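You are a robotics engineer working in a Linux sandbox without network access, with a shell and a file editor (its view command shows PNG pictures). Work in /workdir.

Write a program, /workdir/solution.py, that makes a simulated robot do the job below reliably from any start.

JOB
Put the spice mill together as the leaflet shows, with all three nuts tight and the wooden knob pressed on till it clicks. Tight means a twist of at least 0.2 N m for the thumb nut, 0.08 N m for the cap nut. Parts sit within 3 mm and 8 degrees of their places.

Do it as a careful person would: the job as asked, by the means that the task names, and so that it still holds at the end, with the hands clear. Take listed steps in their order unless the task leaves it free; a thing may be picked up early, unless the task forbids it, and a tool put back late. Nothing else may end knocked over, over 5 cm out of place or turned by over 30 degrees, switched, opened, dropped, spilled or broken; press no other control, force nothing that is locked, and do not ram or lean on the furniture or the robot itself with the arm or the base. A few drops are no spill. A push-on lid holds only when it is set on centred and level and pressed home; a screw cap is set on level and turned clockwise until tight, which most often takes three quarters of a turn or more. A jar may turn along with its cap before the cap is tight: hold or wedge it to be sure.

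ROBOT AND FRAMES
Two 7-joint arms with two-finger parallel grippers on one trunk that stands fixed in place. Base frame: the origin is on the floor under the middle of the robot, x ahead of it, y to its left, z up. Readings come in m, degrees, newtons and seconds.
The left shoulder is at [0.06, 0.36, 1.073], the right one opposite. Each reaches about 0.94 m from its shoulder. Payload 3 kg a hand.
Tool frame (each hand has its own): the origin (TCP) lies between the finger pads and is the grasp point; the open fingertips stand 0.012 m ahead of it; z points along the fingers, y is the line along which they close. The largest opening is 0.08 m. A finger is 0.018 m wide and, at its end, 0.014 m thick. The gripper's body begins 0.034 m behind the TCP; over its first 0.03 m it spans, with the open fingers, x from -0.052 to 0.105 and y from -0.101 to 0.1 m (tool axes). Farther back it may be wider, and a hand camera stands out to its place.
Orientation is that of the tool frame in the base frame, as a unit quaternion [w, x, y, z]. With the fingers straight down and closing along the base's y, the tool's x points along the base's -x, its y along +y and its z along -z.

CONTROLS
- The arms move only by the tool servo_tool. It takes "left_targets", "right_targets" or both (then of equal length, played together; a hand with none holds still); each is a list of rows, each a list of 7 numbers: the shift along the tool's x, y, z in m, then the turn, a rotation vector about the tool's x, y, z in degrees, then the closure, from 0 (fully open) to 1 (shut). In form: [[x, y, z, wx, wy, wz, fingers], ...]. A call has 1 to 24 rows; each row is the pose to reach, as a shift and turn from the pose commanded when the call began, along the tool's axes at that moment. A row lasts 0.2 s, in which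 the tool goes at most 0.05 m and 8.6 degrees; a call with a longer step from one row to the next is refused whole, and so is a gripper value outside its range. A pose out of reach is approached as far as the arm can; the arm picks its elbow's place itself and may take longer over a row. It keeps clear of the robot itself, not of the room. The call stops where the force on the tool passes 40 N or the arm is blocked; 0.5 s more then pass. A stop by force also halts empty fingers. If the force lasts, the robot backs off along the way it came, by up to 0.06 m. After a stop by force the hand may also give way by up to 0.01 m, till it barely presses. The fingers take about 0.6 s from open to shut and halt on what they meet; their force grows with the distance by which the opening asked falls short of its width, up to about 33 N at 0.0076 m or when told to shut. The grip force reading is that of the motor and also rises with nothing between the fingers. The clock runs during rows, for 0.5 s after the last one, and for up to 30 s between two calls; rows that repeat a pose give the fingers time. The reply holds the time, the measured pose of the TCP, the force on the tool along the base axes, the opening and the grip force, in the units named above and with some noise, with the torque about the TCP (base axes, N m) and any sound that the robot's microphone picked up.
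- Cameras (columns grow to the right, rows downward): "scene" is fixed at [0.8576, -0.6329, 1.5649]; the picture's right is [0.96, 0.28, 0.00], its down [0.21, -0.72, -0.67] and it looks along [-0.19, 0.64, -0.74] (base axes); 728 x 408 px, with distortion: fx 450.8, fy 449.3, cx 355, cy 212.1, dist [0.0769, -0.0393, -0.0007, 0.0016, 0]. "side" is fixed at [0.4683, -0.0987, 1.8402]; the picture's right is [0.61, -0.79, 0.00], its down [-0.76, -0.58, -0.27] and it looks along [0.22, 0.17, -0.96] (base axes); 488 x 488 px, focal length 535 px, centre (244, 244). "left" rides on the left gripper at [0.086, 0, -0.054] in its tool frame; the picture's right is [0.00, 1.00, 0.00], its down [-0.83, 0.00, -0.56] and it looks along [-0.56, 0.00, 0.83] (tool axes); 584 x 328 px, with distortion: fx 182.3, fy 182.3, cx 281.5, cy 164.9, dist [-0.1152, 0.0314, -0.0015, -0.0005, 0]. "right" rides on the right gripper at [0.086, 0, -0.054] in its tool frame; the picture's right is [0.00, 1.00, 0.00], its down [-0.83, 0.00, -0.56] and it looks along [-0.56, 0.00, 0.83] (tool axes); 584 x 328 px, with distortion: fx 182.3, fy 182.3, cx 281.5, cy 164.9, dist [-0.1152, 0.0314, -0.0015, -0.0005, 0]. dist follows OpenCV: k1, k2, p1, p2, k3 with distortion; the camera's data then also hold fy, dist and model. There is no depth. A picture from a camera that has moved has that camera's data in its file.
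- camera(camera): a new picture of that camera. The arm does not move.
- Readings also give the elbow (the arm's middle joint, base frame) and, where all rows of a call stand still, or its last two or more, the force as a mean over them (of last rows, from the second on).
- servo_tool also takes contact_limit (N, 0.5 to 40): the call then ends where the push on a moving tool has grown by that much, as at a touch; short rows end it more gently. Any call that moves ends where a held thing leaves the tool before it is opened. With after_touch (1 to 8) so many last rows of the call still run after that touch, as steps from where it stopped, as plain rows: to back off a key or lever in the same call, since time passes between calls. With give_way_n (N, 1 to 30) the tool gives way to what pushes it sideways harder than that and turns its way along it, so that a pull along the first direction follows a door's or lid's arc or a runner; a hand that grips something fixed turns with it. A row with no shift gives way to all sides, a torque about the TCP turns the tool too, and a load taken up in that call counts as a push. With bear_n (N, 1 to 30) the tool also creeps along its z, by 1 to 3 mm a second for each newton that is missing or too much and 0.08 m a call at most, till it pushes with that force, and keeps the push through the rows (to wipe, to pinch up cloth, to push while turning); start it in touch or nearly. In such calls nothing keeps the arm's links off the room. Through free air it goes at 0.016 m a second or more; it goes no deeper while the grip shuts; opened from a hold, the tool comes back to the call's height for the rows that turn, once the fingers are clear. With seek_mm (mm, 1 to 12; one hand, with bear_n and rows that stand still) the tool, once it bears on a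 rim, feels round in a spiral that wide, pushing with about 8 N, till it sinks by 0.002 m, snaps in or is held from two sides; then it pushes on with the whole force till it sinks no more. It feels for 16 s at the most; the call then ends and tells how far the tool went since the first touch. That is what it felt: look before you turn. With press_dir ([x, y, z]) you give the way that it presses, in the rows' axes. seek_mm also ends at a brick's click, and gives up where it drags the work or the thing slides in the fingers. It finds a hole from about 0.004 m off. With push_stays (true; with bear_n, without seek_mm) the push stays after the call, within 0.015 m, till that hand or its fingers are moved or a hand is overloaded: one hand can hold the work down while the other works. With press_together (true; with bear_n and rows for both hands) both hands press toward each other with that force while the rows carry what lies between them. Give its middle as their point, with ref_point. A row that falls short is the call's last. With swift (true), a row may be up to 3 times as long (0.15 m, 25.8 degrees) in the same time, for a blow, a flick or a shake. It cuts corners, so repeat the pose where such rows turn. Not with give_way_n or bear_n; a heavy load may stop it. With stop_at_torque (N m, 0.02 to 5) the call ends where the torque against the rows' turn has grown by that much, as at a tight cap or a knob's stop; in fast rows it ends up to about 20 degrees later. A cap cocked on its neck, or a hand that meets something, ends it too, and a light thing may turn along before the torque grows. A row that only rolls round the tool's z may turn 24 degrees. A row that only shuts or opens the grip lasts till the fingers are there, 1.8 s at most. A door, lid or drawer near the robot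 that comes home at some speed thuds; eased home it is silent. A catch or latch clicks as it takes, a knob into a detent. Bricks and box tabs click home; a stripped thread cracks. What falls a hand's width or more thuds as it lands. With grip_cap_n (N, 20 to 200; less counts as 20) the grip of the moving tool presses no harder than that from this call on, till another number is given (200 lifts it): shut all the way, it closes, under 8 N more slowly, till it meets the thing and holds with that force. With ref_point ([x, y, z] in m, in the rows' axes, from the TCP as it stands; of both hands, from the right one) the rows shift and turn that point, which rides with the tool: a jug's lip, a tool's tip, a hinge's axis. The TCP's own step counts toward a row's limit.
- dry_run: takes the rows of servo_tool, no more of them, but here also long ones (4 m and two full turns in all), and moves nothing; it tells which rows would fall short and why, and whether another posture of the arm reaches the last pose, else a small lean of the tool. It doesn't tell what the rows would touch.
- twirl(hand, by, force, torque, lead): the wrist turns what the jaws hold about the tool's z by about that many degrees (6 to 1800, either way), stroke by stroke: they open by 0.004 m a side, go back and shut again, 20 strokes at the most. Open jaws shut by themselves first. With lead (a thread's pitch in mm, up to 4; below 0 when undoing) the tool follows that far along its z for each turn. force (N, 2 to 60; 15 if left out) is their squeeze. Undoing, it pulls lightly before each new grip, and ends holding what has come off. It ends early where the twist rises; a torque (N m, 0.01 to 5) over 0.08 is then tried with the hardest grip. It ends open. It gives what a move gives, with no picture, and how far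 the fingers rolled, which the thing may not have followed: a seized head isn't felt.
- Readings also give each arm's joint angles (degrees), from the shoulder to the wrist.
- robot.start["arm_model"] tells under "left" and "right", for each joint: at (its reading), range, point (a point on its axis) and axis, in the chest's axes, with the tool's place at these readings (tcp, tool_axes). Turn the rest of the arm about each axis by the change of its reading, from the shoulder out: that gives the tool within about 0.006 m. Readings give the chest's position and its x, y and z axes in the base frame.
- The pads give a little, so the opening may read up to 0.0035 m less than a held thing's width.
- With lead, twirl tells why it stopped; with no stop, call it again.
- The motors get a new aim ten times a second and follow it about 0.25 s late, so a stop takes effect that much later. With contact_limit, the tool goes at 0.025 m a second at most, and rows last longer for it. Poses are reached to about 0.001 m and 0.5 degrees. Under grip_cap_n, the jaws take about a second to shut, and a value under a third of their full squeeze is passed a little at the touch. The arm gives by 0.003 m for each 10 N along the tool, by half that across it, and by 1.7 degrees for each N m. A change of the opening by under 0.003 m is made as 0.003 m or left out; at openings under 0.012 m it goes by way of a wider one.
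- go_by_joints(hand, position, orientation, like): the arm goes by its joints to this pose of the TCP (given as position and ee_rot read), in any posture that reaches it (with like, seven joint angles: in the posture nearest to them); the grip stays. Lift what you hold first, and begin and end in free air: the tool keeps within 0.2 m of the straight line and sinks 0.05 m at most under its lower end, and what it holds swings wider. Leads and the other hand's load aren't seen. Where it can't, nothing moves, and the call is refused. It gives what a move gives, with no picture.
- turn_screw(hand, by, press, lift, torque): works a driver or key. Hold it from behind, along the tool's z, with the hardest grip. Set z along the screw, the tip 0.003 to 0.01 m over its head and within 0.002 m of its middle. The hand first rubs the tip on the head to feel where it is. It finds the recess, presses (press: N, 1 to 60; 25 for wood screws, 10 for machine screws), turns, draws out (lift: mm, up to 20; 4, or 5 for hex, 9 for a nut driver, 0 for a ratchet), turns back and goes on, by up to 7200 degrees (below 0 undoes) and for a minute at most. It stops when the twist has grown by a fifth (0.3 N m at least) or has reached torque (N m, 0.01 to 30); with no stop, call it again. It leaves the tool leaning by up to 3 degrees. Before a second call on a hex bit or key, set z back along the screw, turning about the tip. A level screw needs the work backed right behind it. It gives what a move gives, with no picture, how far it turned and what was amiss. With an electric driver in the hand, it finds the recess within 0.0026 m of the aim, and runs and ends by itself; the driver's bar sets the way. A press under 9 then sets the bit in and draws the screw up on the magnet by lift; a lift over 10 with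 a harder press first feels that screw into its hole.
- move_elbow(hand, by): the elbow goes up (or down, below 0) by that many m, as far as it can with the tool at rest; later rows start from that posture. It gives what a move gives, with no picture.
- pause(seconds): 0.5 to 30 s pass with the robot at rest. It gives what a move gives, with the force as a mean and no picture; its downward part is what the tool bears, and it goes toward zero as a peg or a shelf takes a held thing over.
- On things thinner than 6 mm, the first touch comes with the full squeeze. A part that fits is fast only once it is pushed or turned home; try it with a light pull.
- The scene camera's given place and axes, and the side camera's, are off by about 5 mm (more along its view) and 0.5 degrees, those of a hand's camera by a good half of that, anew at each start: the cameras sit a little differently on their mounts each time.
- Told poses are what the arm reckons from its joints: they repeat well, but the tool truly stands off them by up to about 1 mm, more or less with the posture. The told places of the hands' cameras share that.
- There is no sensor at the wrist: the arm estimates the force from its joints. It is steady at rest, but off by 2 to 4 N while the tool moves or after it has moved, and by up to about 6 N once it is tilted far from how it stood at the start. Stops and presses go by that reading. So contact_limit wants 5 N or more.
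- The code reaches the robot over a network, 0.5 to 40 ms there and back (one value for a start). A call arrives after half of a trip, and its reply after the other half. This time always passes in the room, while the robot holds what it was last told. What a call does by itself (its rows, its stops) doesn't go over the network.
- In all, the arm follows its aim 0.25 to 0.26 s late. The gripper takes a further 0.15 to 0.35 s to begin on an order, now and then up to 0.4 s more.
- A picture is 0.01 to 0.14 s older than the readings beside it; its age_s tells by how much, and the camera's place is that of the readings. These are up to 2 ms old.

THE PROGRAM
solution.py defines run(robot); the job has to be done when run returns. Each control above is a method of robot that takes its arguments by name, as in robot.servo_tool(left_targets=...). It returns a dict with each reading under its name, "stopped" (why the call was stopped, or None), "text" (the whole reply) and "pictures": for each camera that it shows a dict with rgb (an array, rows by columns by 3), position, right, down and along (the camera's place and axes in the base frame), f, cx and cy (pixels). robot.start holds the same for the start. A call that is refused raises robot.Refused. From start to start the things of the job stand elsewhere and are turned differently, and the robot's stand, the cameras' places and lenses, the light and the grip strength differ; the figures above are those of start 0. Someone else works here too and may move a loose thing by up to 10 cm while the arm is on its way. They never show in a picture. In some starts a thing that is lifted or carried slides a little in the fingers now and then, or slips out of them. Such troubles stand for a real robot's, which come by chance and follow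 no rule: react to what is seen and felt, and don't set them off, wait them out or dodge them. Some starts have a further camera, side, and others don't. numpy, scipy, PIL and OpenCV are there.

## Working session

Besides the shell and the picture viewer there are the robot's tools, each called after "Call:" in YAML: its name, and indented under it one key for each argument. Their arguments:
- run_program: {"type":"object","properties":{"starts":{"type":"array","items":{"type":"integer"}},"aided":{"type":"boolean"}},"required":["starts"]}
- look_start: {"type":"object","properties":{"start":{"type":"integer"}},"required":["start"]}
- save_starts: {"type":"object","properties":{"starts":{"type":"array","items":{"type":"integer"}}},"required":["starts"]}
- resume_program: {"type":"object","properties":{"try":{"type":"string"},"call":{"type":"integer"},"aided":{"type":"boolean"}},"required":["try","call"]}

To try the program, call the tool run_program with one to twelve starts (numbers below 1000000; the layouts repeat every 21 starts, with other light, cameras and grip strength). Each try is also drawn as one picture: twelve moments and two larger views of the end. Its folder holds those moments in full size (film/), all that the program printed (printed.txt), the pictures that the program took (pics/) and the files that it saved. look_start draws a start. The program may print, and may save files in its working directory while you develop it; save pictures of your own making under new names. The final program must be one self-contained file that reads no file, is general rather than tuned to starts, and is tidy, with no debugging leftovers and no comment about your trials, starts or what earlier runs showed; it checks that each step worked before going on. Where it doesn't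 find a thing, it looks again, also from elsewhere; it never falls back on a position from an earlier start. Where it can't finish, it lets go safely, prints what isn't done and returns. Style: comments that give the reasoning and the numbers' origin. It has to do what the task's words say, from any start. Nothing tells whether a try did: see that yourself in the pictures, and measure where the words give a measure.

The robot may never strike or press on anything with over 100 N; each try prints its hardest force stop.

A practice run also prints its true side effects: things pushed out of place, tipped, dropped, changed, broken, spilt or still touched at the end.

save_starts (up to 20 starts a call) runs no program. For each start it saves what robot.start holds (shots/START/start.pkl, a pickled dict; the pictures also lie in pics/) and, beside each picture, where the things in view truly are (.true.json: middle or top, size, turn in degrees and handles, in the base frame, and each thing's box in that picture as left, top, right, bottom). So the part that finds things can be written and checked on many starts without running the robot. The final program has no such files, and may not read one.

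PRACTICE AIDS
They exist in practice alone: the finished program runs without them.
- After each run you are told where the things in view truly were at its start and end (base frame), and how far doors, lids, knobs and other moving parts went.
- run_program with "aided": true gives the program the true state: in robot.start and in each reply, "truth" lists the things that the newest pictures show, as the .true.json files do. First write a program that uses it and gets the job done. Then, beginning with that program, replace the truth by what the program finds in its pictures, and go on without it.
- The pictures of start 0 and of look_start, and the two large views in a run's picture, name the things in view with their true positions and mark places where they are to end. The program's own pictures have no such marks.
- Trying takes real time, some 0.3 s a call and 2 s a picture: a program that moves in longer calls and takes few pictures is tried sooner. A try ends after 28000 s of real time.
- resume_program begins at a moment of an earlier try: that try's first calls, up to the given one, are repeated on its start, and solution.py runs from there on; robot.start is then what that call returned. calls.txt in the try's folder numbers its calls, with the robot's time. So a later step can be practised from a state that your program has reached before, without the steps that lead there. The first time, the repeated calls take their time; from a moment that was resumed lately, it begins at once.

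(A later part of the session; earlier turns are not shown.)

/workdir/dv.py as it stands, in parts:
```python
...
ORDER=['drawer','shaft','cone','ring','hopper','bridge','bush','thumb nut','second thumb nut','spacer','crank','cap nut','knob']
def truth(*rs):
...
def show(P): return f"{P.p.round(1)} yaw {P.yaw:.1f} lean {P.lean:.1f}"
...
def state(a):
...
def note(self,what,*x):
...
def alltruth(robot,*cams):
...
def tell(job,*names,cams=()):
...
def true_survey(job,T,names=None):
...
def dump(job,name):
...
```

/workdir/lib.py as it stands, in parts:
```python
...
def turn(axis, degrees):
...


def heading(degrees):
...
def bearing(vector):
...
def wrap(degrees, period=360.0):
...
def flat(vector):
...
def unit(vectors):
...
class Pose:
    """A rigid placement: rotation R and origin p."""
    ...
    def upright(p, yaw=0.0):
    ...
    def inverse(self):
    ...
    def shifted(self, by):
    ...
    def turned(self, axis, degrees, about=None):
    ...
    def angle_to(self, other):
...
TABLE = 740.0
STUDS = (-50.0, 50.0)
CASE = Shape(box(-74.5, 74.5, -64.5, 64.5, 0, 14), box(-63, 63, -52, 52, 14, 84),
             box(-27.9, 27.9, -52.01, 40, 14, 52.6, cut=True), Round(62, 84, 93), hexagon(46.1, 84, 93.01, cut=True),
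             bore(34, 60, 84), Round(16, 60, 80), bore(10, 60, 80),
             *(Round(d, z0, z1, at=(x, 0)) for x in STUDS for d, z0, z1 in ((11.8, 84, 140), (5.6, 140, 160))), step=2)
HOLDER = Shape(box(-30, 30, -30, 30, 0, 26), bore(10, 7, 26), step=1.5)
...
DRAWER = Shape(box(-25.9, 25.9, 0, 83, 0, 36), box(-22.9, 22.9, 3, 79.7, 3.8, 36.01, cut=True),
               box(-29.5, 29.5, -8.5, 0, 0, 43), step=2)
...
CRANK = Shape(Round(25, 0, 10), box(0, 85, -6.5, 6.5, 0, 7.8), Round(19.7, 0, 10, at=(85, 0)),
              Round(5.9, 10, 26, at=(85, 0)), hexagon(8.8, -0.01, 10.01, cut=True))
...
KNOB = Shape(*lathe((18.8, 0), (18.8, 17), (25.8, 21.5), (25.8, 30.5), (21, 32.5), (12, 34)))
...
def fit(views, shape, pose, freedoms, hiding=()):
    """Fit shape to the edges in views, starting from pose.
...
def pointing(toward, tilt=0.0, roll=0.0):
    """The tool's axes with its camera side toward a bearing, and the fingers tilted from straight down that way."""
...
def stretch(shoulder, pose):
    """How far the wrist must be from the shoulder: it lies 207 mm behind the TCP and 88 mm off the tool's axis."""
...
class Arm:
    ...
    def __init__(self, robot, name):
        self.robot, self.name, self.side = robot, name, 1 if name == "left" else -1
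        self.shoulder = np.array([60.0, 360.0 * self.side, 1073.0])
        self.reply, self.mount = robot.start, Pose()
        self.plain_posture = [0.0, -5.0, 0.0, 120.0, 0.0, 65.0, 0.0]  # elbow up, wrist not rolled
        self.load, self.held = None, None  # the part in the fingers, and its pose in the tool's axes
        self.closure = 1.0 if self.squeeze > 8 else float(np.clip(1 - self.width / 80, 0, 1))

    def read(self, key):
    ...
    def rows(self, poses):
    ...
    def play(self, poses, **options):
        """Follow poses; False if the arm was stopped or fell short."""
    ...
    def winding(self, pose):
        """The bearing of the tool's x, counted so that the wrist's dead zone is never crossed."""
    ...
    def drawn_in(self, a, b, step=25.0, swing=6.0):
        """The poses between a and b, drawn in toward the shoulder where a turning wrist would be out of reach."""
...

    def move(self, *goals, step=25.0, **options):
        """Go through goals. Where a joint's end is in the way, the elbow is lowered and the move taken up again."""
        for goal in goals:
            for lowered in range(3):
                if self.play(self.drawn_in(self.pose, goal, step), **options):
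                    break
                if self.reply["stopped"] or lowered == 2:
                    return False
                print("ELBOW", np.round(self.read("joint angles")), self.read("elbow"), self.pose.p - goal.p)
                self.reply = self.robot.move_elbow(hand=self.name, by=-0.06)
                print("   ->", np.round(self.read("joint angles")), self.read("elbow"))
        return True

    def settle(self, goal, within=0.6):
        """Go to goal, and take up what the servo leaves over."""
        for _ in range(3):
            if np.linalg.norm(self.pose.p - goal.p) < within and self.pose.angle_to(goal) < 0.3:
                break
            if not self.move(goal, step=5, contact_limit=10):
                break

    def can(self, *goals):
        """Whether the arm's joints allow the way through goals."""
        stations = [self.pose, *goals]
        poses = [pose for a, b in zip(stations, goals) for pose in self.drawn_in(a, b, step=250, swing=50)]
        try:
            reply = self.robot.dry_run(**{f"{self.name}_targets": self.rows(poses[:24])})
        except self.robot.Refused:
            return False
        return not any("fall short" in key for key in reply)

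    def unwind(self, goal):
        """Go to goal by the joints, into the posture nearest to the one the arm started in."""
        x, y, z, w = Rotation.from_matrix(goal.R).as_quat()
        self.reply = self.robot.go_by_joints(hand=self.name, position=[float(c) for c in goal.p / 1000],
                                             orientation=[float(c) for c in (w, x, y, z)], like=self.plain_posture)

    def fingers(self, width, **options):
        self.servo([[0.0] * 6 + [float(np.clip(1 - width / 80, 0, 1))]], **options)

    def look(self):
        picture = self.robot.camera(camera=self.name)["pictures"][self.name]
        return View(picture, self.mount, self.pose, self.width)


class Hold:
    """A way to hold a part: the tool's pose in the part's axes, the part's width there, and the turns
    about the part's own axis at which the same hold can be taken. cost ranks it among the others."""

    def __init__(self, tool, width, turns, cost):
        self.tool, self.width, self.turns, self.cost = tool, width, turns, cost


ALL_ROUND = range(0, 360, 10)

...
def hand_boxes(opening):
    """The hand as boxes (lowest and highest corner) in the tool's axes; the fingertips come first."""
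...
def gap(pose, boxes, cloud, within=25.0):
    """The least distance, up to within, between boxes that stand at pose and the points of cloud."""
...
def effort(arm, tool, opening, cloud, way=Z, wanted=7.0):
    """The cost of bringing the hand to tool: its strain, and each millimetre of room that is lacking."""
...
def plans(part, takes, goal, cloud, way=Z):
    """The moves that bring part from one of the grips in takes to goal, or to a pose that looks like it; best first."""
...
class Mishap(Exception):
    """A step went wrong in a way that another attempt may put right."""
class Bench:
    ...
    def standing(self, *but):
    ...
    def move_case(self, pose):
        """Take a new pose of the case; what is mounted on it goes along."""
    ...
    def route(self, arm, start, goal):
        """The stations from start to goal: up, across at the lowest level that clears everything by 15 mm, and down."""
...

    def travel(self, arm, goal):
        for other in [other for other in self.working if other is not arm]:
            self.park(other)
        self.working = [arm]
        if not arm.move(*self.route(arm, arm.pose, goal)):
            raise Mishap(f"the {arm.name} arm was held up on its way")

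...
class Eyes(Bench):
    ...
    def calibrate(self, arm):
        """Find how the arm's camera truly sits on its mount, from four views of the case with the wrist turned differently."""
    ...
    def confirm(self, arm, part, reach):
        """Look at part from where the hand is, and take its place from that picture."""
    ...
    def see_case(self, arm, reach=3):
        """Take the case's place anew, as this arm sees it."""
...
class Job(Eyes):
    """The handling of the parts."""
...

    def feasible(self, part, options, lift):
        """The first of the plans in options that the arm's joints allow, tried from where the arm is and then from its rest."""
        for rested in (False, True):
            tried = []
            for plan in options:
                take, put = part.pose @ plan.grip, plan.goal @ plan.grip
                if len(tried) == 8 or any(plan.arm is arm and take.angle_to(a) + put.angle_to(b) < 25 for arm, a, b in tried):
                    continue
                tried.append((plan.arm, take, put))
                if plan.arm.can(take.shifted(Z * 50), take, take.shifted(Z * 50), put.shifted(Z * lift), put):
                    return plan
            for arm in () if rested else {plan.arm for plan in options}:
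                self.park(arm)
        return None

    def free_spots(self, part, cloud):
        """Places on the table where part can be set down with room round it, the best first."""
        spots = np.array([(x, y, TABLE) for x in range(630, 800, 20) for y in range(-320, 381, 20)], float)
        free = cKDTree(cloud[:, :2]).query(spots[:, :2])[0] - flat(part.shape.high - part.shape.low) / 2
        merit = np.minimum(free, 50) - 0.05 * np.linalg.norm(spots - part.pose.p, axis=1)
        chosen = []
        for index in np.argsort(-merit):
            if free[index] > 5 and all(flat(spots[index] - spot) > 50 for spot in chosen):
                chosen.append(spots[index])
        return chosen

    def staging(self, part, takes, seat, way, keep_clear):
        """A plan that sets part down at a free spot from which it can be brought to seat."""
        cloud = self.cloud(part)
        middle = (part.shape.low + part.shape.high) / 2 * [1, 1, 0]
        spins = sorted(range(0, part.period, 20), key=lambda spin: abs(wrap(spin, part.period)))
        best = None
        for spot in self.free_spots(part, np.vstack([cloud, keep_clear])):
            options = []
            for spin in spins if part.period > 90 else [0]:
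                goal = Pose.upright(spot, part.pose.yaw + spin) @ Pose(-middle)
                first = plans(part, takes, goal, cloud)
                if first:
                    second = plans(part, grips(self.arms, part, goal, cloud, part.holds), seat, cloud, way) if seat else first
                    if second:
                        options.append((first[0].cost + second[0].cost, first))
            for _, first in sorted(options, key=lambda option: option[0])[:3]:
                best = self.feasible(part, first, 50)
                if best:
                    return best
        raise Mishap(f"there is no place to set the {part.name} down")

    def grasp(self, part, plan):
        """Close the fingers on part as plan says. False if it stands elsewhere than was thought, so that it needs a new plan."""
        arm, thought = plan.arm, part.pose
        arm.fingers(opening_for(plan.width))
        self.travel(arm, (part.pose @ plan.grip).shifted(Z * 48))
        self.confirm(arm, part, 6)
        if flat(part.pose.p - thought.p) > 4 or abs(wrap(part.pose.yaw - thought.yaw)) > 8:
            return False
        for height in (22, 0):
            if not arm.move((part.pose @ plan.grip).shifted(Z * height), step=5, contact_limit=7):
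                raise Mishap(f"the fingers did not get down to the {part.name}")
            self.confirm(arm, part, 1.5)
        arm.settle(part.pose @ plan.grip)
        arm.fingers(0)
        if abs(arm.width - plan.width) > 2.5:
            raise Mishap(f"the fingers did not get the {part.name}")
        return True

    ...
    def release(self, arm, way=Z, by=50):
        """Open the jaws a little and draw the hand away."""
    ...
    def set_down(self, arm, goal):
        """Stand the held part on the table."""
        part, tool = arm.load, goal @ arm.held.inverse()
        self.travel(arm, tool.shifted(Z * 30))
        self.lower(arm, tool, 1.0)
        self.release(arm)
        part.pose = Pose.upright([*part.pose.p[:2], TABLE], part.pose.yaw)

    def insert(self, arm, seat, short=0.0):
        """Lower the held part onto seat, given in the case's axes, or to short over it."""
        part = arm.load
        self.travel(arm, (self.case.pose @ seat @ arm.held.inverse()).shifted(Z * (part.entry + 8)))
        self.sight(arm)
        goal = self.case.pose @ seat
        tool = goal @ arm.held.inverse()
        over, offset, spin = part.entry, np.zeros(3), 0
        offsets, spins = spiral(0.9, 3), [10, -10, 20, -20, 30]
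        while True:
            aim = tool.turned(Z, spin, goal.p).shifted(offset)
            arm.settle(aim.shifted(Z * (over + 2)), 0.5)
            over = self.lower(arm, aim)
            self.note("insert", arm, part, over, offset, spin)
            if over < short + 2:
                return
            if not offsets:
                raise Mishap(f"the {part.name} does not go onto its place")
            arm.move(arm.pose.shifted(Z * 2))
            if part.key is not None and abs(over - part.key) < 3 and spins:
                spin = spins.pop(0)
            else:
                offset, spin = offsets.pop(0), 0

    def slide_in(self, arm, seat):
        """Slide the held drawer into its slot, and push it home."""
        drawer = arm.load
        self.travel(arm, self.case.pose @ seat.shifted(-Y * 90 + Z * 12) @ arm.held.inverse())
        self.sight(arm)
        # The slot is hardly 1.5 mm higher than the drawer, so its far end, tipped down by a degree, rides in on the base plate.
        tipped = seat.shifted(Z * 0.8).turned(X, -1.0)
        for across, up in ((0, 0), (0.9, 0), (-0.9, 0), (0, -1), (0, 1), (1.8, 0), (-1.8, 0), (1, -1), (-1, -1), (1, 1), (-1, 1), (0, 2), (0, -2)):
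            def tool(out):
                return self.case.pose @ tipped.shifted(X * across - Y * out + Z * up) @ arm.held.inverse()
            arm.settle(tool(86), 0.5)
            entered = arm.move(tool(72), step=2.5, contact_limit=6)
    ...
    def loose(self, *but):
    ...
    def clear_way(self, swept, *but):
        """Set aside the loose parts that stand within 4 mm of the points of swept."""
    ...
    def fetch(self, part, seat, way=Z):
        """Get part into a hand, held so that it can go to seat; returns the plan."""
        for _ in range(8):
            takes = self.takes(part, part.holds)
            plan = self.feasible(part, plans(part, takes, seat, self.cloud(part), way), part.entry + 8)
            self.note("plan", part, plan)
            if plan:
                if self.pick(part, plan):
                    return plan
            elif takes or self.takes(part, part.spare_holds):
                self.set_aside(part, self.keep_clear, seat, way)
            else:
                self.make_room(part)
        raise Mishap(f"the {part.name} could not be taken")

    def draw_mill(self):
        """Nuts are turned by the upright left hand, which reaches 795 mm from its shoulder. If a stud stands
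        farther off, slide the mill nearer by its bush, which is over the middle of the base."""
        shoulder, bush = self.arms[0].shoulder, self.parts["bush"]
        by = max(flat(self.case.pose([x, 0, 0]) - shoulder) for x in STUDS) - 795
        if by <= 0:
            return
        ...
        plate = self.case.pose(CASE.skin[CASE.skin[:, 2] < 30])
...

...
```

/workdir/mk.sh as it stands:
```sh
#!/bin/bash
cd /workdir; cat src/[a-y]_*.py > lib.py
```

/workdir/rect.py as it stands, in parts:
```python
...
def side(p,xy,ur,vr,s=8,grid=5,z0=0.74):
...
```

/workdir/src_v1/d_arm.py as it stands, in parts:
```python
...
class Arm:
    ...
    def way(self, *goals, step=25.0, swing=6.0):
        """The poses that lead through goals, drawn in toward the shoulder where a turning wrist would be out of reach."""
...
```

View /workdir/tmp/m.png

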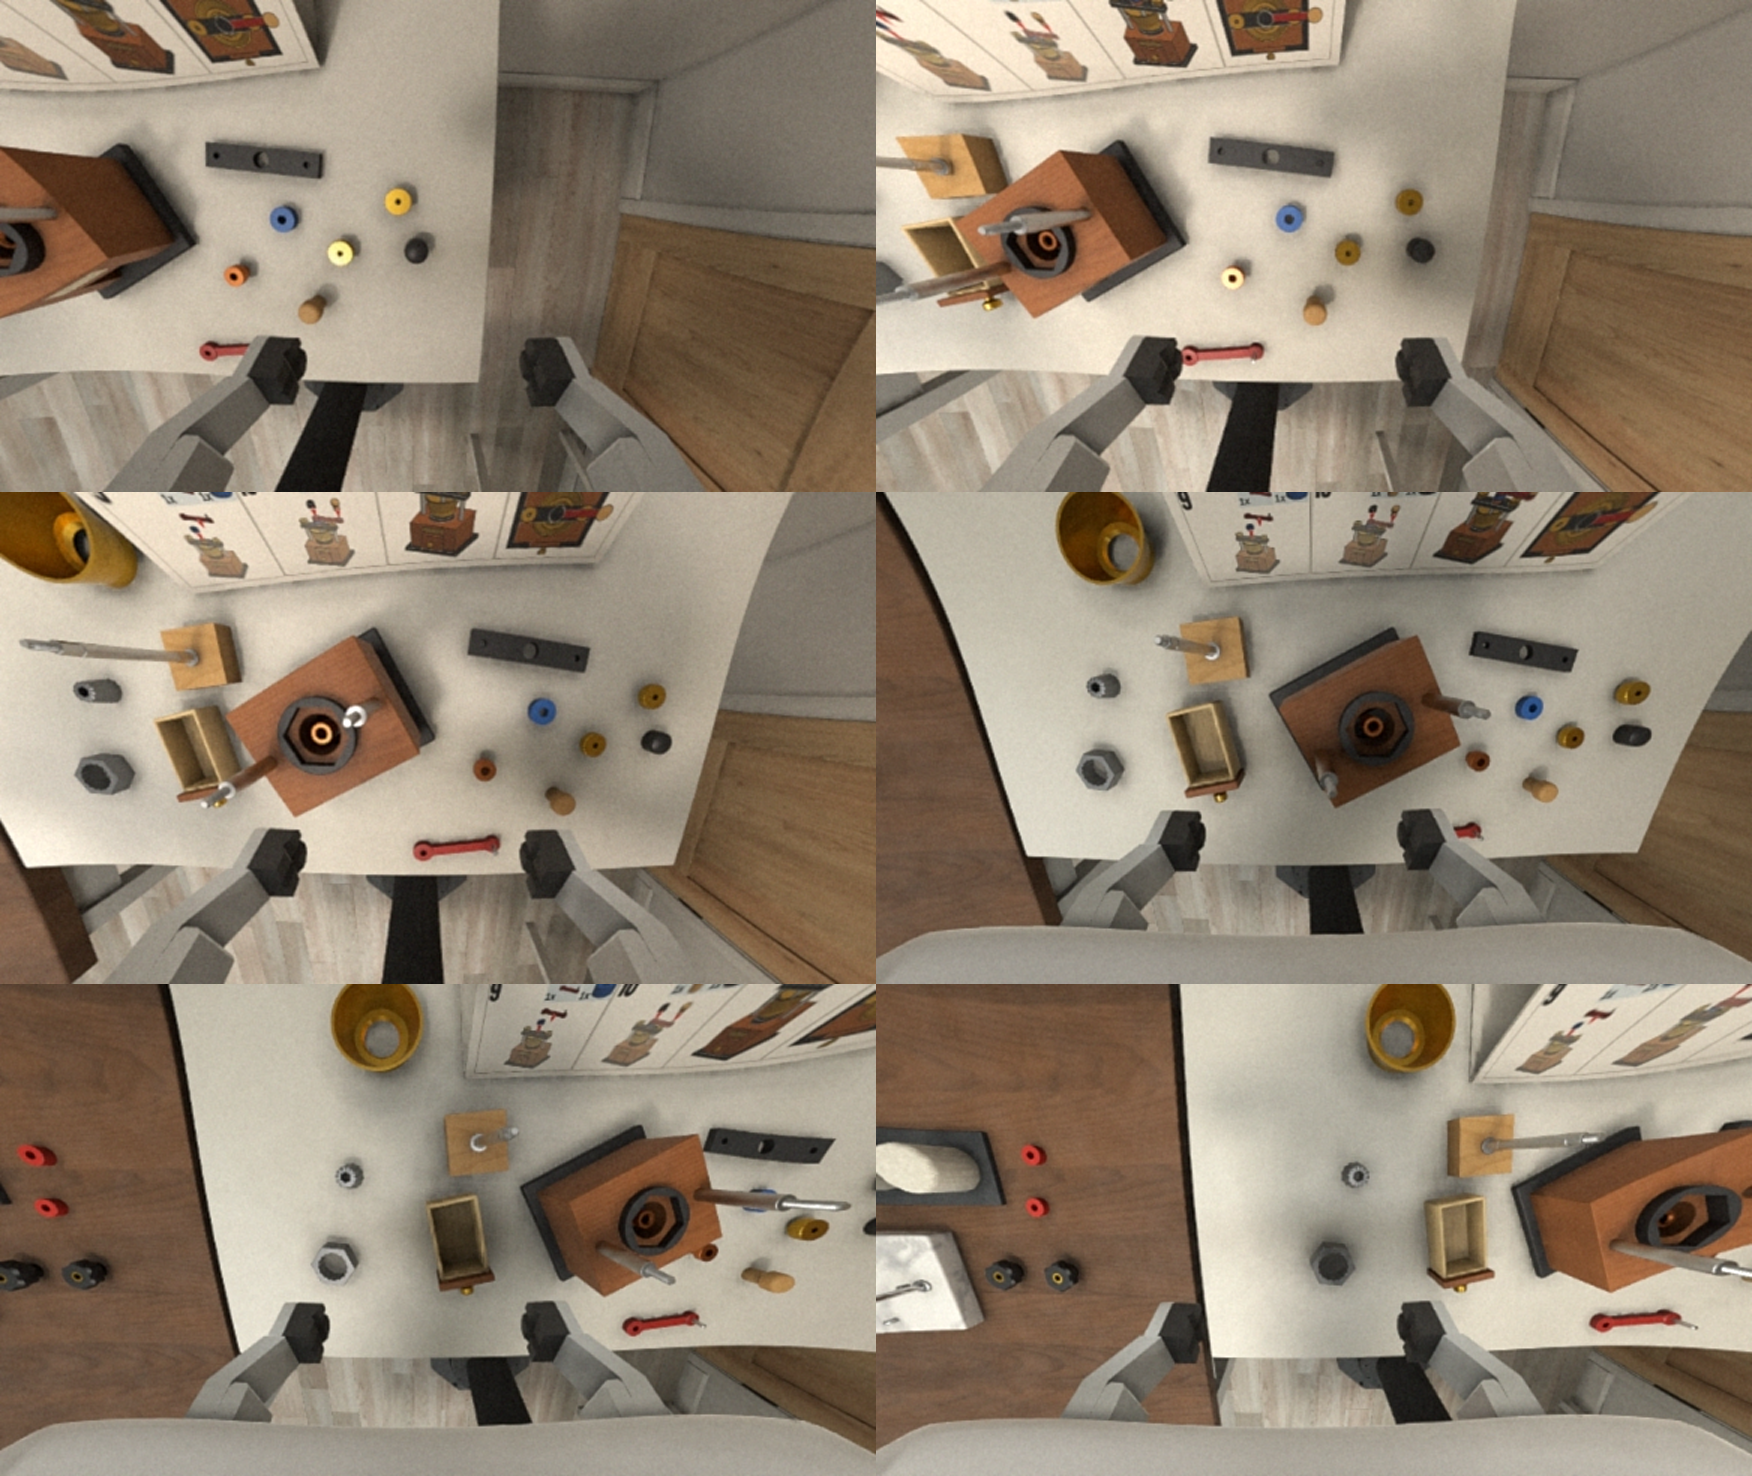

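```bash
cd /workdir; python3 - <<'EOF'
import re
def sub(f,a,b,cnt=1):
    s=open(f).read(); assert a in s,(f,a); open(f,'w').write(s.replace(a,b,cnt))
def between(f,a,b,new):
    s=open(f).read(); i=s.index(a); j=s.index(b,i) if b else len(s); open(f,'w').write(s[:i]+new+s[j:])
f='src/d_arm.py'
sub(f,'''        self.plain_posture = [0.0, -5.0, 0.0, 120.0, 0.0, 65.0, 0.0]  # elbow up, wrist not rolled
''','''        self.model = robot.start["arm_model"][name]
''')
between(f,'    def move(self','    def settle','''    def move(self, *goals, step=25.0, **options):
        """Go through goals; False if the arm was stopped or fell short."""
        return all(self.play(self.drawn_in(self.pose, goal, step), **options) for goal in goals)

''')
between(f,'    def can(self','    def fingers','''    def can(self, *goals):
        """Whether the joints allow the way through goals from the posture that the arm has now."""
        stations = [self.pose, *goals]
        poses = [pose for a, b in zip(stations, goals) for pose in self.drawn_in(a, b, step=150, swing=30)]
        reply = self.robot.dry_run(**{f"{self.name}_targets": self.rows(poses[:24])})
        return not any("fall short" in key for key in reply)

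    def tool_at(self, joints):
        """The tool's pose at these joint angles."""
        chain, model = Pose(Z * self.shoulder[2]), self.model
        for angle, at, point, axis in zip(joints, model["at"], np.array(model["point"]) * 1000, model["axis"]):
            chain = chain @ Pose().turned(unit(np.array(axis)), angle - at, point)
        return chain @ Pose(np.array(model["tcp"]) * 1000, Rotation.from_matrix(np.transpose(model["tool_axes"])).as_matrix())

    def posture(self, tool):
        """Joint angles that reach tool with the elbow up and the forearm little rolled, or None if there are none."""
        def misses(joints):
            miss = tool.inverse() @ self.tool_at(joints)
            return [*miss.p, *(3 * Rotation.from_matrix(miss.R).as_rotvec(degrees=True)), joints[2] / 50, joints[4] / 100]

        out = bearing(tool.p - self.shoulder)
        low, high = np.transpose(self.model["range"]) + [[4], [-4]]
        first = np.clip([-out * self.side, 45, 0, 85, 0, 30, (self.winding(tool) - out) * self.side - 180], low + 1, high - 1)
        best = least_squares(misses, first, bounds=(low, high), ftol=1e-3)
        return best.x if np.linalg.norm(best.fun[:6]) < 1 else None

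    def unwind(self, goal):
        """Go to goal by the joints, into a plain posture."""
        joints, (x, y, z, w) = self.posture(goal), Rotation.from_matrix(goal.R).as_quat()
        self.reply = self.robot.go_by_joints(hand=self.name, position=(goal.p / 1000).tolist(), orientation=[float(c) for c in (w, x, y, z)],
                                             **({} if joints is None else {"like": joints.tolist()}))

''')
f='src/g_bench.py'
between(f,'    def travel(self',None,'''    def aloft(self, arm, pose):
        """pose, raised to where a move by the joints clears the mill and the leaflet: it may sink by 50 mm and stray by 200."""
        pose = pose.shifted(Z * max(0, 1070 - pose.p[2]))
        while pose.p[0] > 760 or stretch(arm.shoulder, pose) > 690:
            pose = pose.shifted(-10 * heading(bearing(pose.p - arm.shoulder)))
        return pose

    def go(self, arm, goal, *then):
        """Bring the tool to goal, in a posture from which it can go on through then. Straight moves let
        the elbow wander and may wind the wrist up to its stops; a move by the joints puts that right."""
        joints = arm.read("joint angles")
        if abs(joints[2]) > 60 or abs(joints[4]) > 110 or not arm.can(*self.route(arm, arm.pose, goal), *then):
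            self.note("unwind", arm, joints)
            arm.move(*self.route(arm, arm.pose, self.aloft(arm, arm.pose)))
            if arm.reply["stopped"]:
                raise Mishap(f"the {arm.name} arm was held up on its way")
            arm.unwind(self.aloft(arm, goal))
            self.note("unwound", arm, arm.read("joint angles"))
        if arm.reply["stopped"] and arm.load and arm.width < 1.5 or not arm.move(*self.route(arm, arm.pose, goal)):
            raise Mishap(f"the {arm.name} arm was held up on its way")

    def travel(self, arm, goal, *then):
        """As go, with the other arm out of the way."""
        for other in [other for other in self.working if other is not arm]:
            self.park(other)
        self.working = [arm]
        self.go(arm, goal, *then)

    def park(self, arm):
        """Take the arm off the table, to its own side."""
        toward = np.clip(arm.winding(arm.pose) * arm.side, 0, 180) * arm.side
        self.go(arm, Pose([500, 420 * arm.side, 1080], pointing(toward)))
        self.working = [other for other in self.working if other is not arm]
''')
f='src/i_job.py'
between(f,'    def feasible','    def free_spots','''    def feasible(self, options, pose):
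        """The first of the plans in options, for a part at pose, that the arm's joints allow."""
        for plan in options[:40:4]:
            if all(plan.arm.posture(place @ plan.grip) is not None for place in (pose, plan.goal)):
                return plan
        return None

''')
between(f,'        best = None\n','        raise Mishap(f"there is no place','''        for spot in self.free_spots(part, np.vstack([cloud, keep_clear])):
            options = []
            for spin in spins if part.period > 90 else [0]:
                goal = Pose.upright(spot, part.pose.yaw + spin) @ Pose(-middle)
                first = plans(part, takes, goal, cloud)
                if first:
                    second = plans(part, grips(self.arms, part, goal, cloud, part.holds), seat, cloud, way) if seat else []
                    if second or not seat:
                        options.append((first[0].cost + (second[0].cost if seat else 0), first, second, goal))
            for _, first, second, goal in sorted(options, key=lambda option: option[0])[:3]:
                plan = self.feasible(first, part.pose)
                if plan and (not seat or self.feasible(second, goal)):
                    return plan
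''')
sub(f,'self.travel(arm, (part.pose @ plan.grip).shifted(Z * 48))','self.travel(arm, (part.pose @ plan.grip).shifted(Z * 48), part.pose @ plan.grip)')
sub(f,'self.travel(arm, tool.shifted(Z * 30))','self.travel(arm, tool.shifted(Z * 30), tool)')
sub(f,'''        self.travel(arm, (self.case.pose @ seat @ arm.held.inverse()).shifted(Z * (part.entry + 8)))
''','''        tool = self.case.pose @ seat @ arm.held.inverse()
        self.travel(arm, tool.shifted(Z * (part.entry + 8)), tool)
''')
sub(f,'''self.travel(arm, self.case.pose @ seat.shifted(-Y * 90 + Z * 12) @ arm.held.inverse())''','''self.travel(arm, *(self.case.pose @ seat.shifted(by) @ arm.held.inverse() for by in ([0, -90, 12], [0, -90, 0], [0, 0, 0])))''')
sub(f,'self.feasible(part, plans(part, takes, seat, self.cloud(part), way), part.entry + 8)','self.feasible(plans(part, takes, seat, self.cloud(part), way), part.pose)')
between(f,'    def draw_mill',None,'''    def draw_case(self):
        """Nuts are turned by the upright left hand, which reaches 795 mm from its shoulder. If a stud stands farther off,
        slide the case nearer by the wall beside the drawer's slot: pulled higher up, it would tip."""
        case, shoulder = self.case.pose, self.arms[0].shoulder
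        plate, holder = case(CASE.skin[CASE.skin[:, 2] < 30]), cKDTree(self.parts["holder"].pose(HOLDER.skin))
        shifts = (heading(way) * by for by in range(0, 46, 3) for way in (160, 170, 150, 180, 190, 200))
        shift = next((shift for shift in shifts if max(flat(case([x, 0, 0]) + shift - shoulder) for x in STUDS) < 793
                      and holder.query(plate + shift)[0].min() > 5), None)
        if shift is None:
            raise Mishap("the case stands too far off")
        if flat(shift) < 4:
            return
        front, out = case @ Pose([0, -52, 14]), -case.R[:, 1]
        self.clear_way(np.vstack([*(plate + shift * share for share in (0.5, 1, 1.3)),
                                  *(front.shifted(shift * share + out * 110)(DRAWER.skin) for share in (0, 1))]))
        # At these tilts the fingers get so far into the slot, under its upper edge.
        grips = [front @ Pose([x, depth, 16.7], pointing(90, tilt)) for x in (-45.4, 45.4) for tilt, depth in ((55, 8), (50, 6), (45, 3))]
        cloud = self.cloud(self.case)
        cost, arm, grip = min(((max(effort(arm, grip.shifted(by), 45, cloud, out) for by in (0, shift)), arm, grip)
                               for arm in self.arms for grip in grips if gap(grip, hand_boxes(45)[8:], case(CASE.skin)) > 4), key=lambda option: option[0])
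        grip = case.inverse() @ grip
        self.note("draw", arm, shift, cost, grip)
        arm.fingers(45)
        self.travel(arm, (case @ grip).shifted(out * 45 + Z * 20), case @ grip, (case @ grip).shifted(shift + out * 45))
        self.see_case(arm)
        grip = self.case.pose @ grip
        if not arm.move(grip.shifted(out * 30), grip, step=5, contact_limit=7):
            raise Mishap("the fingers did not get at the case")
        arm.fingers(0)
        before = arm.pose
        arm.move(before.shifted(shift), step=3, contact_limit=25)
        self.note("drawn", arm, shift, arm.pose.p - before.p)
        self.move_case(self.case.pose.shifted((arm.pose.p - before.p) * [1, 1, 0]))
        arm.fingers(45)
        arm.move(arm.pose.shifted(out * 30), arm.pose.shifted(out * 45 + Z * 20), step=5, contact_limit=10)
        self.see_case(arm, 8)

    def over_nut(self, nut, toward, alone=True):
        """Bring the upright left hand's open fingers round nut, with the camera toward that bearing."""
        arm = self.arms[0]
        arm.fingers(36)
        tool = Pose(nut.pose([0, 0, 17]), pointing(toward))
        (self.travel if alone else self.go)(arm, tool.shifted(Z * 43), tool)
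        self.see_case(arm)
        self.confirm(arm, nut, 1.5)
        tool = Pose(nut.pose([0, 0, 17]), tool.R)
        if not arm.move(tool, step=5, contact_limit=7):
            raise Mishap(f"the fingers did not get round the {nut.name}")
        arm.settle(tool, 0.4)
        return arm, tool

    def tighten(self, nut, torque):
        """Run a nut that sits on the start of its thread down, and tighten it."""
        arm, tool = self.over_nut(nut, bearing(nut.pose.p - self.arms[0].shoulder) + 130)
        for by, force in ((1440, 15), (720, 15), (120, 60), (120, 60), (120, 60)):
            arm.reply = self.robot.twirl(hand=arm.name, by=by, force=force, torque=torque, lead=1.0)
            self.note("twirl", arm, arm.winding(arm.pose) - arm.winding(tool), arm.reply["stopped"])
            tell(self, nut.name)
        nut.pose = self.case.pose @ nut.seat
        arm.move(arm.pose.shifted(Z * 45), step=5, contact_limit=10)

    def fence(self, crank):
        """The right tool's pose that has the far end of a crank at that pose between its fingers, clear of a hand on the cap nut.
        Until the cap nut is down, that end hangs up to 19 mm low."""
        return crank @ Pose([90, 0, -2], pointing(0, -55))

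    def tighten_cap(self, cap, torque):
        """The shaft would turn along with the cap nut, so the right hand keeps the crank from turning."""
        right, crank = self.arms[1], self.parts["crank"].pose
        fence = self.fence(crank)
        right.fingers(70)
        self.travel(right, fence.shifted(crank.R[:, 0] * 25 + Z * 40), fence)
        if not right.move(fence, step=5, contact_limit=7):
            raise Mishap("the fingers did not get round the crank")
        right.fingers(26)
        self.note("fenced", right)
        self.working = list(self.arms)
        arm, tool = self.over_nut(cap, crank.yaw + 180 + 45, alone=False)
        for k in range(30):
            arm.reply = self.robot.twirl(hand=arm.name, by=90, force=15, torque=torque, lead=1.0)
            self.note("twirl", arm, arm.winding(arm.pose) - arm.winding(tool), arm.reply["stopped"])
            if k % 4 == 0 or k > 22: tell(self, cap.name, "crank")
            arm.move(Pose([*tool.p[:2], max(arm.pose.p[2], tool.p[2] - 6)], tool.R))
        cap.pose = self.case.pose @ cap.seat
        arm.move(arm.pose.shifted(Z * 45), step=5, contact_limit=10)
        right.fingers(50)
        right.move(fence.shifted(crank.R[:, 0] * 40), step=5, contact_limit=10)

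    def see_crank(self, arm, reach):
        """Take the turn of the mounted crank anew."""
        crank, view = self.parts["crank"], arm.look()
        hiding = [(part.shape, part.pose) for part in self.standing(crank) if part.seated and part.pose.p[2] > crank.pose.p[2]]
        pose, quality = fit([view], CRANK, crank.pose, [("spin", Z, reach)], hiding)
        self.note("confirm", view, crank, pose, quality)
        if quality < 0.4:
            raise Mishap("the crank is not where it was")
        crank.pose = pose
        if self.parts["knob"].seated:
            self.parts["knob"].pose = pose @ Pose([85, 0, 10])

    def aim_crank(self):
        """Turn the crank by the tight cap nut until it points along the bridge, as on the leaflet."""
        crank, cap, arm = self.parts["crank"], self.parts["cap nut"], self.arms[0]
        for _ in range(4):
            self.travel(arm, Pose(cap.pose([0, 0, 60]), pointing(crank.pose.yaw + 180)))
            self.see_case(arm)
            self.see_crank(arm, 12)
            by = wrap(self.case.pose.yaw - crank.pose.yaw)
            if abs(by) < 3:
                return
            _, tool = self.over_nut(cap, crank.pose.yaw + 180)
            arm.fingers(0)
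            arm.move(tool.turned(Z, by), contact_limit=15)
            crank.pose = crank.pose.turned(Z, wrap(arm.winding(arm.pose) - arm.winding(tool)))
            arm.fingers(36)
            arm.move(arm.pose.shifted(Z * 43), step=5, contact_limit=10)
        raise Mishap("the crank does not stay where it is turned")

    def mount(self, part):
        """Bring part to its seat."""
        seat, case = part.seat, self.case.pose
        if part.name in ("cone", "crank"):
            seat = seat.turned(Z, wrap(self.parts["shaft"].pose.yaw - case.yaw, 60))
        if part.name == "crank":
            seat = min((seat.turned(Z, spin) for spin in (0, -60, 60)), key=lambda seat: abs(wrap((case @ seat).yaw + 115)))
        if part.name == "knob":
            seat = case.inverse() @ self.parts["crank"].pose @ Pose([85, 0, 10])
        if part.name == "drawer":
            out = case @ seat.shifted(-Y * 92)
            self.keep_clear = np.vstack([out.shifted(case.R[:, 1] * d)(part.shape.skin) for d in (-28, 0, 40)])
            self.clear_way(self.keep_clear, part)
            plan = self.fetch(part, case @ seat.shifted(-Y * 14), -case.R[:, 1])
            self.slide_in(plan.arm, seat)
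            self.keep_clear = np.zeros((0, 3))
        else:
            plan = self.fetch(part, case @ seat)
            arm, seat = plan.arm, case.inverse() @ plan.goal
            self.insert(arm, seat, part.short)
            yaw = (arm.pose @ arm.held).yaw
            if part.shape is KNOB:
                self.press(arm, seat)
            else:
                self.release(arm)
            part.pose = Pose.upright(self.case.pose(seat.p + Z * part.short), yaw)
        part.seated = True
''')
f='dv.py'
s=open(f).read()
s+='''
import builtins
LOG=[]
def print(*a,**k):
    if not LOG: LOG.append(open('log.txt','w'))
    builtins.print(*a,file=LOG[0],flush=True)
'''
open(f,'w').write(s)
EOF
cat > y1.py <<'EOF'
def press(self,a,seat):
    z=a.pose.p[2]
    a.move(a.pose.shifted(-Z*12),step=1,contact_limit=12); print('  press in grip',state(a)); tell(self,'knob','crank')
    self.release(a,by=25); tell(self,'knob','crank')
    a.fingers(0)
    top=Pose(self.case.pose(seat.p)+Z*(34+15),a.pose.R)
    a.move(top.shifted(Z*15),step=5,contact_limit=7)
    for lim in (8,15,22,30,35):
        a.move(top.shifted(-Z*12),step=1,contact_limit=lim); print('  press',lim,state(a),a.pose.p[2]-top.p[2]); tell(self,'knob','crank')
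        a.move(top.shifted(Z*12),step=3)
        tell(self,'knob')
    a.move(top.shifted(Z*50))
Job.press=press
def run(robot):
    job=Job(robot); L,R=job.arms; T=truth(robot.start); true_survey(job,T)
    for a in (R,L):
        job.calibrate(a); T.update(alltruth(robot,a.name)); true_survey(job,T,[n for n in T if n!='case'])
    try: work(job)
    except Exception: print(traceback.format_exc(),[state(a) for a in job.arms]); tell(job,'case','crank','cap nut')
    builtins.print([n for n,p in job.parts.items() if p.holds and not p.seated])
def work(job):
    job.draw_case(); tell(job,'case')
    for n in ORDER:
        p=job.parts[n]
        for attempt in range(4):
            try: job.mount(p); tell(job,n); dump(job,n); break
            except Mishap as e:
                print('MISHAP',e,[state(a) for a in job.working]); a=job.working[0]
                if a.load and a.width>1.5: tell(job,n); return
                a.load=None; a.fingers(60); a.move(a.pose.shifted(Z*40)); T=tell(job,n); true_survey(job,T,[n])
                if T[n].tilt>10: return
        else: return
        if n=='second thumb nut':
            job.tighten(p,0.3); job.tighten(job.parts['thumb nut'],0.3)
        if n=='cap nut': job.tighten_cap(p,0.15); job.aim_crank(); tell(job,'crank','cap nut')
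    job.aim_crank(); tell(job,'crank','knob','case')
    for a in job.arms: job.park(a)
EOF
./mk.sh; cat lib.py dv.py y1.py > solution.py
cat > t2.py <<'EOF'
exec(open('lib.py').read()); exec(open('dv.py').read()); del print
import types,glob
def mkjob(s):
    d=pickle.load(open(f'shots/{s}/start.pkl','rb')); rb=types.SimpleNamespace(start=d); job=Job(rb)
    T=truth(*[{'truth':(lambda j:j if isinstance(j,list) else j.get('things') or j.get('truth'))(json.load(open(f)))} for f in glob.glob(f'shots/{s}/pics/*.true.json')])
    true_survey(job,T)
    if job.parts['holder'].pose is None and 'shaft' in T: job.parts['holder'].pose=Pose.upright([*T['shaft'].p[:2],TABLE],T['shaft'].yaw)
    return job,T
if __name__=='__main__':
    job,T=mkjob(0); L,R=job.arms
    print(show(L.tool_at(L.read('joint angles'))),show(L.pose))
    for a,P,J in ((R,Pose([738,-20,960],pointing(0,20)),[19.8, 36.1, 9.7, 88.8, -23.6, 39.8, -137.0]),(L,Pose([738,120,960],pointing(0,20)),[13.4, 28.8, 7.4, 101.1, -18.4, 32.8, -146.4])):
        t=time.time(); q=a.posture(P); print(q.round(1),time.time()-t,show(a.tool_at(J)),a.tool_at(J).angle_to(P))
    class Stop(Exception): pass
    for s in range(21):
        job,T=mkjob(s); L,R=job.arms
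        job.clear_way=lambda swept,*b:print('   clear',[p.name for p in job.loose() if cKDTree(swept).query(p.pose(p.shape.skin))[0].min()<4],end='')
        def nt(w,*x):
            g=job.case.pose@x[3]; q=x[0].posture(g.shifted(x[1])); print('  ',x[0].name,x[1].round(),round(x[2],1),x[3].p.round(),round(180-x[3].lean),q is not None and q.round(),end=''); raise Stop
        job.note=nt; print(s,job.case.pose.p[:2].round(),round(job.case.pose.yaw),end='')
        try: job.draw_case()
        except Stop: pass
        except Mishap as e: print(e,end='')
        print()
    for yaw in range(-150,-79,10):
        for c in ((735,70),(770,90),(750,50)):
            q=R.posture(job.fence(Pose.upright([*c,912],yaw))); print(yaw,c,q is not None and q.round().astype(int),end=' | ')
        print()
EOF
python3 t2.py
```

```text
[ 638.8  256.6 1065.7] yaw 179.9 lean 179.9 [ 639.1  257.  1066.2] yaw 180.0 lean 180.0
[  30.1   35.5   -2.7   89.5  -12.5   38.  -143.2] 0.03429579734802246 [738.5 -21.1 958.8] yaw 0.0 lean 160.0 0.3144406314325307
[  22.2   28.4   -2.3  101.6  -11.    31.7 -151.2] 0.027817964553833008 [738.  120.  959.1] yaw 0.3 lean 160.3 0.43640277578391684
0 [765.  87.] -102
1 [764.  73.] -93
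2 [784.  86.] -116
3 [743.  70.] -105
4 [781.  46.] -77   clear ['crank']   right [-25.   9.   0.] 0.3 [-45. -46.  31.] 50 [  66.   71.  -33.   88.   26.  -12. -157.]
5 [753.  57.] -62   clear ['crank']   left [-6.  2.  0.] 0.7 [-45. -46.  31.] 50 [ 43.  48. -16. 100. -80.  32. -47.]
6 [777.  89.] -90
7 [804.  91.] -88   clear ['drawer']   left [-20.   7.   0.] inf [-45. -44.  31.] 55 [  54.   67.  -35.  106.   19.  -29. -148.]
8 [751.  73.] -98
9 [755.  69.] -78
10 [785.  53.] -77   clear ['crank']   right [-25.   9.   0.] 0.2 [-45. -46.  31.] 50 [  66.   72.  -35.   86.   23.  -11. -152.]
11 [795.  34.] -101   clear []   right [-23.   8.   0.] 2.3 [ 45. -46.  31.] 50 [ 46.  57. -20.  87. -80.  21. -56.]
12 [758.  96.] -81
13 [792.  60.] -117   clear []   right [-6.  2.  0.] 1.5 [ 45. -46.  31.] 50 [ 49.  63. -17.  75. -57.  39. -65.]
14 [737.  49.] -94
15 [779.  80.] -55   clear []   left [-20.   7.   0.] 0.8 [-45. -46.  31.] 50 [ 41.  49. -14.  98. -74.  37. -48.]
16 [790.  61.] -60   clear []   left [-37.  13.   0.] 0.7 [-45. -44.  31.] 55 [ 43.  49. -15.  99. -84.  37. -41.]
17 [792.  78.] -104
18 [796.  84.] -96   clear ['drawer']   left [-8.  3.  0.] inf [-45. -44.  31.] 55 False
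19 [793.  77.] -60   clear []   right [-31.  11.   0.] 0.6 [-45. -46.  31.] 50 [  43.   65.   -5.   87.   14.  -21. -182.]
20 [774.  83.] -100
-150 (735, 70) False | -150 (770, 90) [ 36  42  -2 109   7 -26  -3] | -150 (750, 50) False | 
-140 (735, 70) [ 11  40  20 118  -7 -29 -12] | -140 (770, 90) [ 21  43   6 107 -22 -25   9] | -140 (750, 50) [ 15  39  11 116 -21 -29   3] | 
-130 (735, 70) [ 12  42   8 108 -52 -29  25] | -130 (770, 90) [  0  49  25 101 -49 -19  13] | -130 (750, 50) [  9  43   7 105 -60 -29  30] | 
-120 (735, 70) [-24  57  53 112 -28  -9 -33] | -120 (770, 90) [  20   39   11   94   94   21 -120] | -120 (750, 50) [  19   34    8  103   99   25 -125] | 
-110 (735, 70) [  16   35   10  101   87   32 -122] | -110 (770, 90) [  15   42   12   91   79   30 -115] | -110 (750, 50) [  13   36   10  100   84   33 -121] | 
-100 (735, 70) [  12   39   11   95   74   41 -118] | -100 (770, 90) [  12   46   13   85   67   41 -112] | -100 (750, 50) [  10   40   11   93   71   43 -117] | 
-90 (735, 70) [  10   44   11   86   63   51 -116] | -90 (770, 90) [  11   52   12   74   58   53 -110] | -90 (750, 50) [   7   46   12   83   60   53 -115] | 
-80 (735, 70) [   9   52   11   73   54   63 -114] | -80 (770, 90) [  11   62   11   55   50   67 -107] | -80 (750, 50) [   7   54   11   69   52   65 -113] | 
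```

```bash
cd /workdir; cat > ed.py <<'EOF'
def sub(f,a,b,cnt=1):
    f='src/'+f if not f.startswith(('dv','y','src')) else f
    s=open(f).read(); assert a in s,(f,a); open(f,'w').write(s.replace(a,b,cnt))
def between(f,a,b,new):
    f='src/'+f if not f.startswith(('dv','y','src')) else f
    s=open(f).read(); i=s.index(a); j=s.index(b,i+1) if b else len(s); open(f,'w').write(s[:i]+new+s[j:])
EOF
python3 - <<'EOF'
from ed import *
f='i_job.py'
between(f,'        plate, holder = case','        front, out =','''        hovers = case([[STUDS[0], 0, 216], [STUDS[1], 0, 216], [0, 0, 248]])

        def reach(shift):
            return max(stretch(shoulder, Pose(point + shift, pointing(0))) for point in hovers)

        if reach(0) < 713:
            return
        plate, holder = case(CASE.skin[CASE.skin[:, 2] < 30]), cKDTree(self.parts["holder"].pose(HOLDER.skin))
        shifts = (heading(way) * by for by in range(6, 46, 3) for way in (160, 170, 150, 180, 190, 200))
        shift = next((shift for shift in shifts if reach(shift) < 709 and holder.query(plate + shift)[0].min() > 5), None)
        if shift is None:
            raise Mishap("the case stands too far off")
''')
sub(f,'''        return crank @ Pose([90, 0, -2], pointing(0, -55))''','''        easy = bearing(self.arms[1].shoulder - crank.p) + 50
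        return Pose(crank([85, 0, -2]), turn(Z, easy + np.clip(wrap(crank.yaw - easy), -16, 16))) @ Pose(X * 5, pointing(0, -55))''')
sub(f,'''        fence = self.fence(crank)
''','''        fence = self.fence(crank)
        out = heading(fence.yaw)
''')
sub(f,'fence.shifted(crank.R[:, 0] * 25 + Z * 40)','fence.shifted(out * 25 + Z * 40)')
sub(f,'fence.shifted(crank.R[:, 0] * 40)','fence.shifted(out * 40)')
sub(f,'crank.yaw + 180 + 45','fence.yaw + 180 + 45')
sub(f,'(case @ seat).yaw + 115','(case @ seat).yaw - bearing(self.arms[1].shoulder - case.p) - 50')
EOF
./mk.sh; cat lib.py dv.py y1.py > solution.py; python3 t2.py | sed -n 4,24p
```

```text
0 [765.  87.] -102
1 [764.  73.] -93
2 [784.  86.] -116
3 [743.  70.] -105
4 [781.  46.] -77   clear ['crank']   right [-25.   9.   0.] 0.3 [-45. -46.  31.] 50 [  66.   71.  -33.   88.   26.  -12. -157.]
5 [753.  57.] -62   clear ['crank']   left [-6.  2.  0.] 0.7 [-45. -46.  31.] 50 [ 43.  48. -16. 100. -80.  32. -47.]
6 [777.  89.] -90
7 [804.  91.] -88   clear ['drawer']   left [-20.   7.   0.] inf [-45. -44.  31.] 55 [  54.   67.  -35.  106.   19.  -29. -148.]
8 [751.  73.] -98
9 [755.  69.] -78
10 [785.  53.] -77   clear ['crank']   right [-25.   9.   0.] 0.2 [-45. -46.  31.] 50 [  66.   72.  -35.   86.   23.  -11. -152.]
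11 [795.  34.] -101   clear []   right [-25.   9.   0.] 2.1 [ 45. -46.  31.] 50 [ 45.  56. -18.  87. -82.  22. -55.]
12 [758.  96.] -81
13 [792.  60.] -117   clear []   right [-6.  2.  0.] 1.5 [ 45. -46.  31.] 50 [ 49.  63. -17.  75. -57.  39. -65.]
14 [737.  49.] -94
15 [779.  80.] -55   clear []   left [-23.   8.   0.] 0.8 [-45. -46.  31.] 50 [ 41.  49. -14.  99. -75.  37. -48.]
16 [790.  61.] -60   clear []   left [-37.  13.   0.] 0.7 [-45. -44.  31.] 55 [ 43.  49. -15.  99. -84.  37. -41.]
17 [792.  78.] -104
18 [796.  84.] -96   clear ['drawer']   left [-8.  3.  0.] inf [-45. -44.  31.] 55 False
19 [793.  77.] -60   clear []   right [-34.  12.   0.] 0.6 [-45. -46.  31.] 50 [  43.   65.   -5.   87.   14.  -21. -182.]
20 [774.  83.] -100
```

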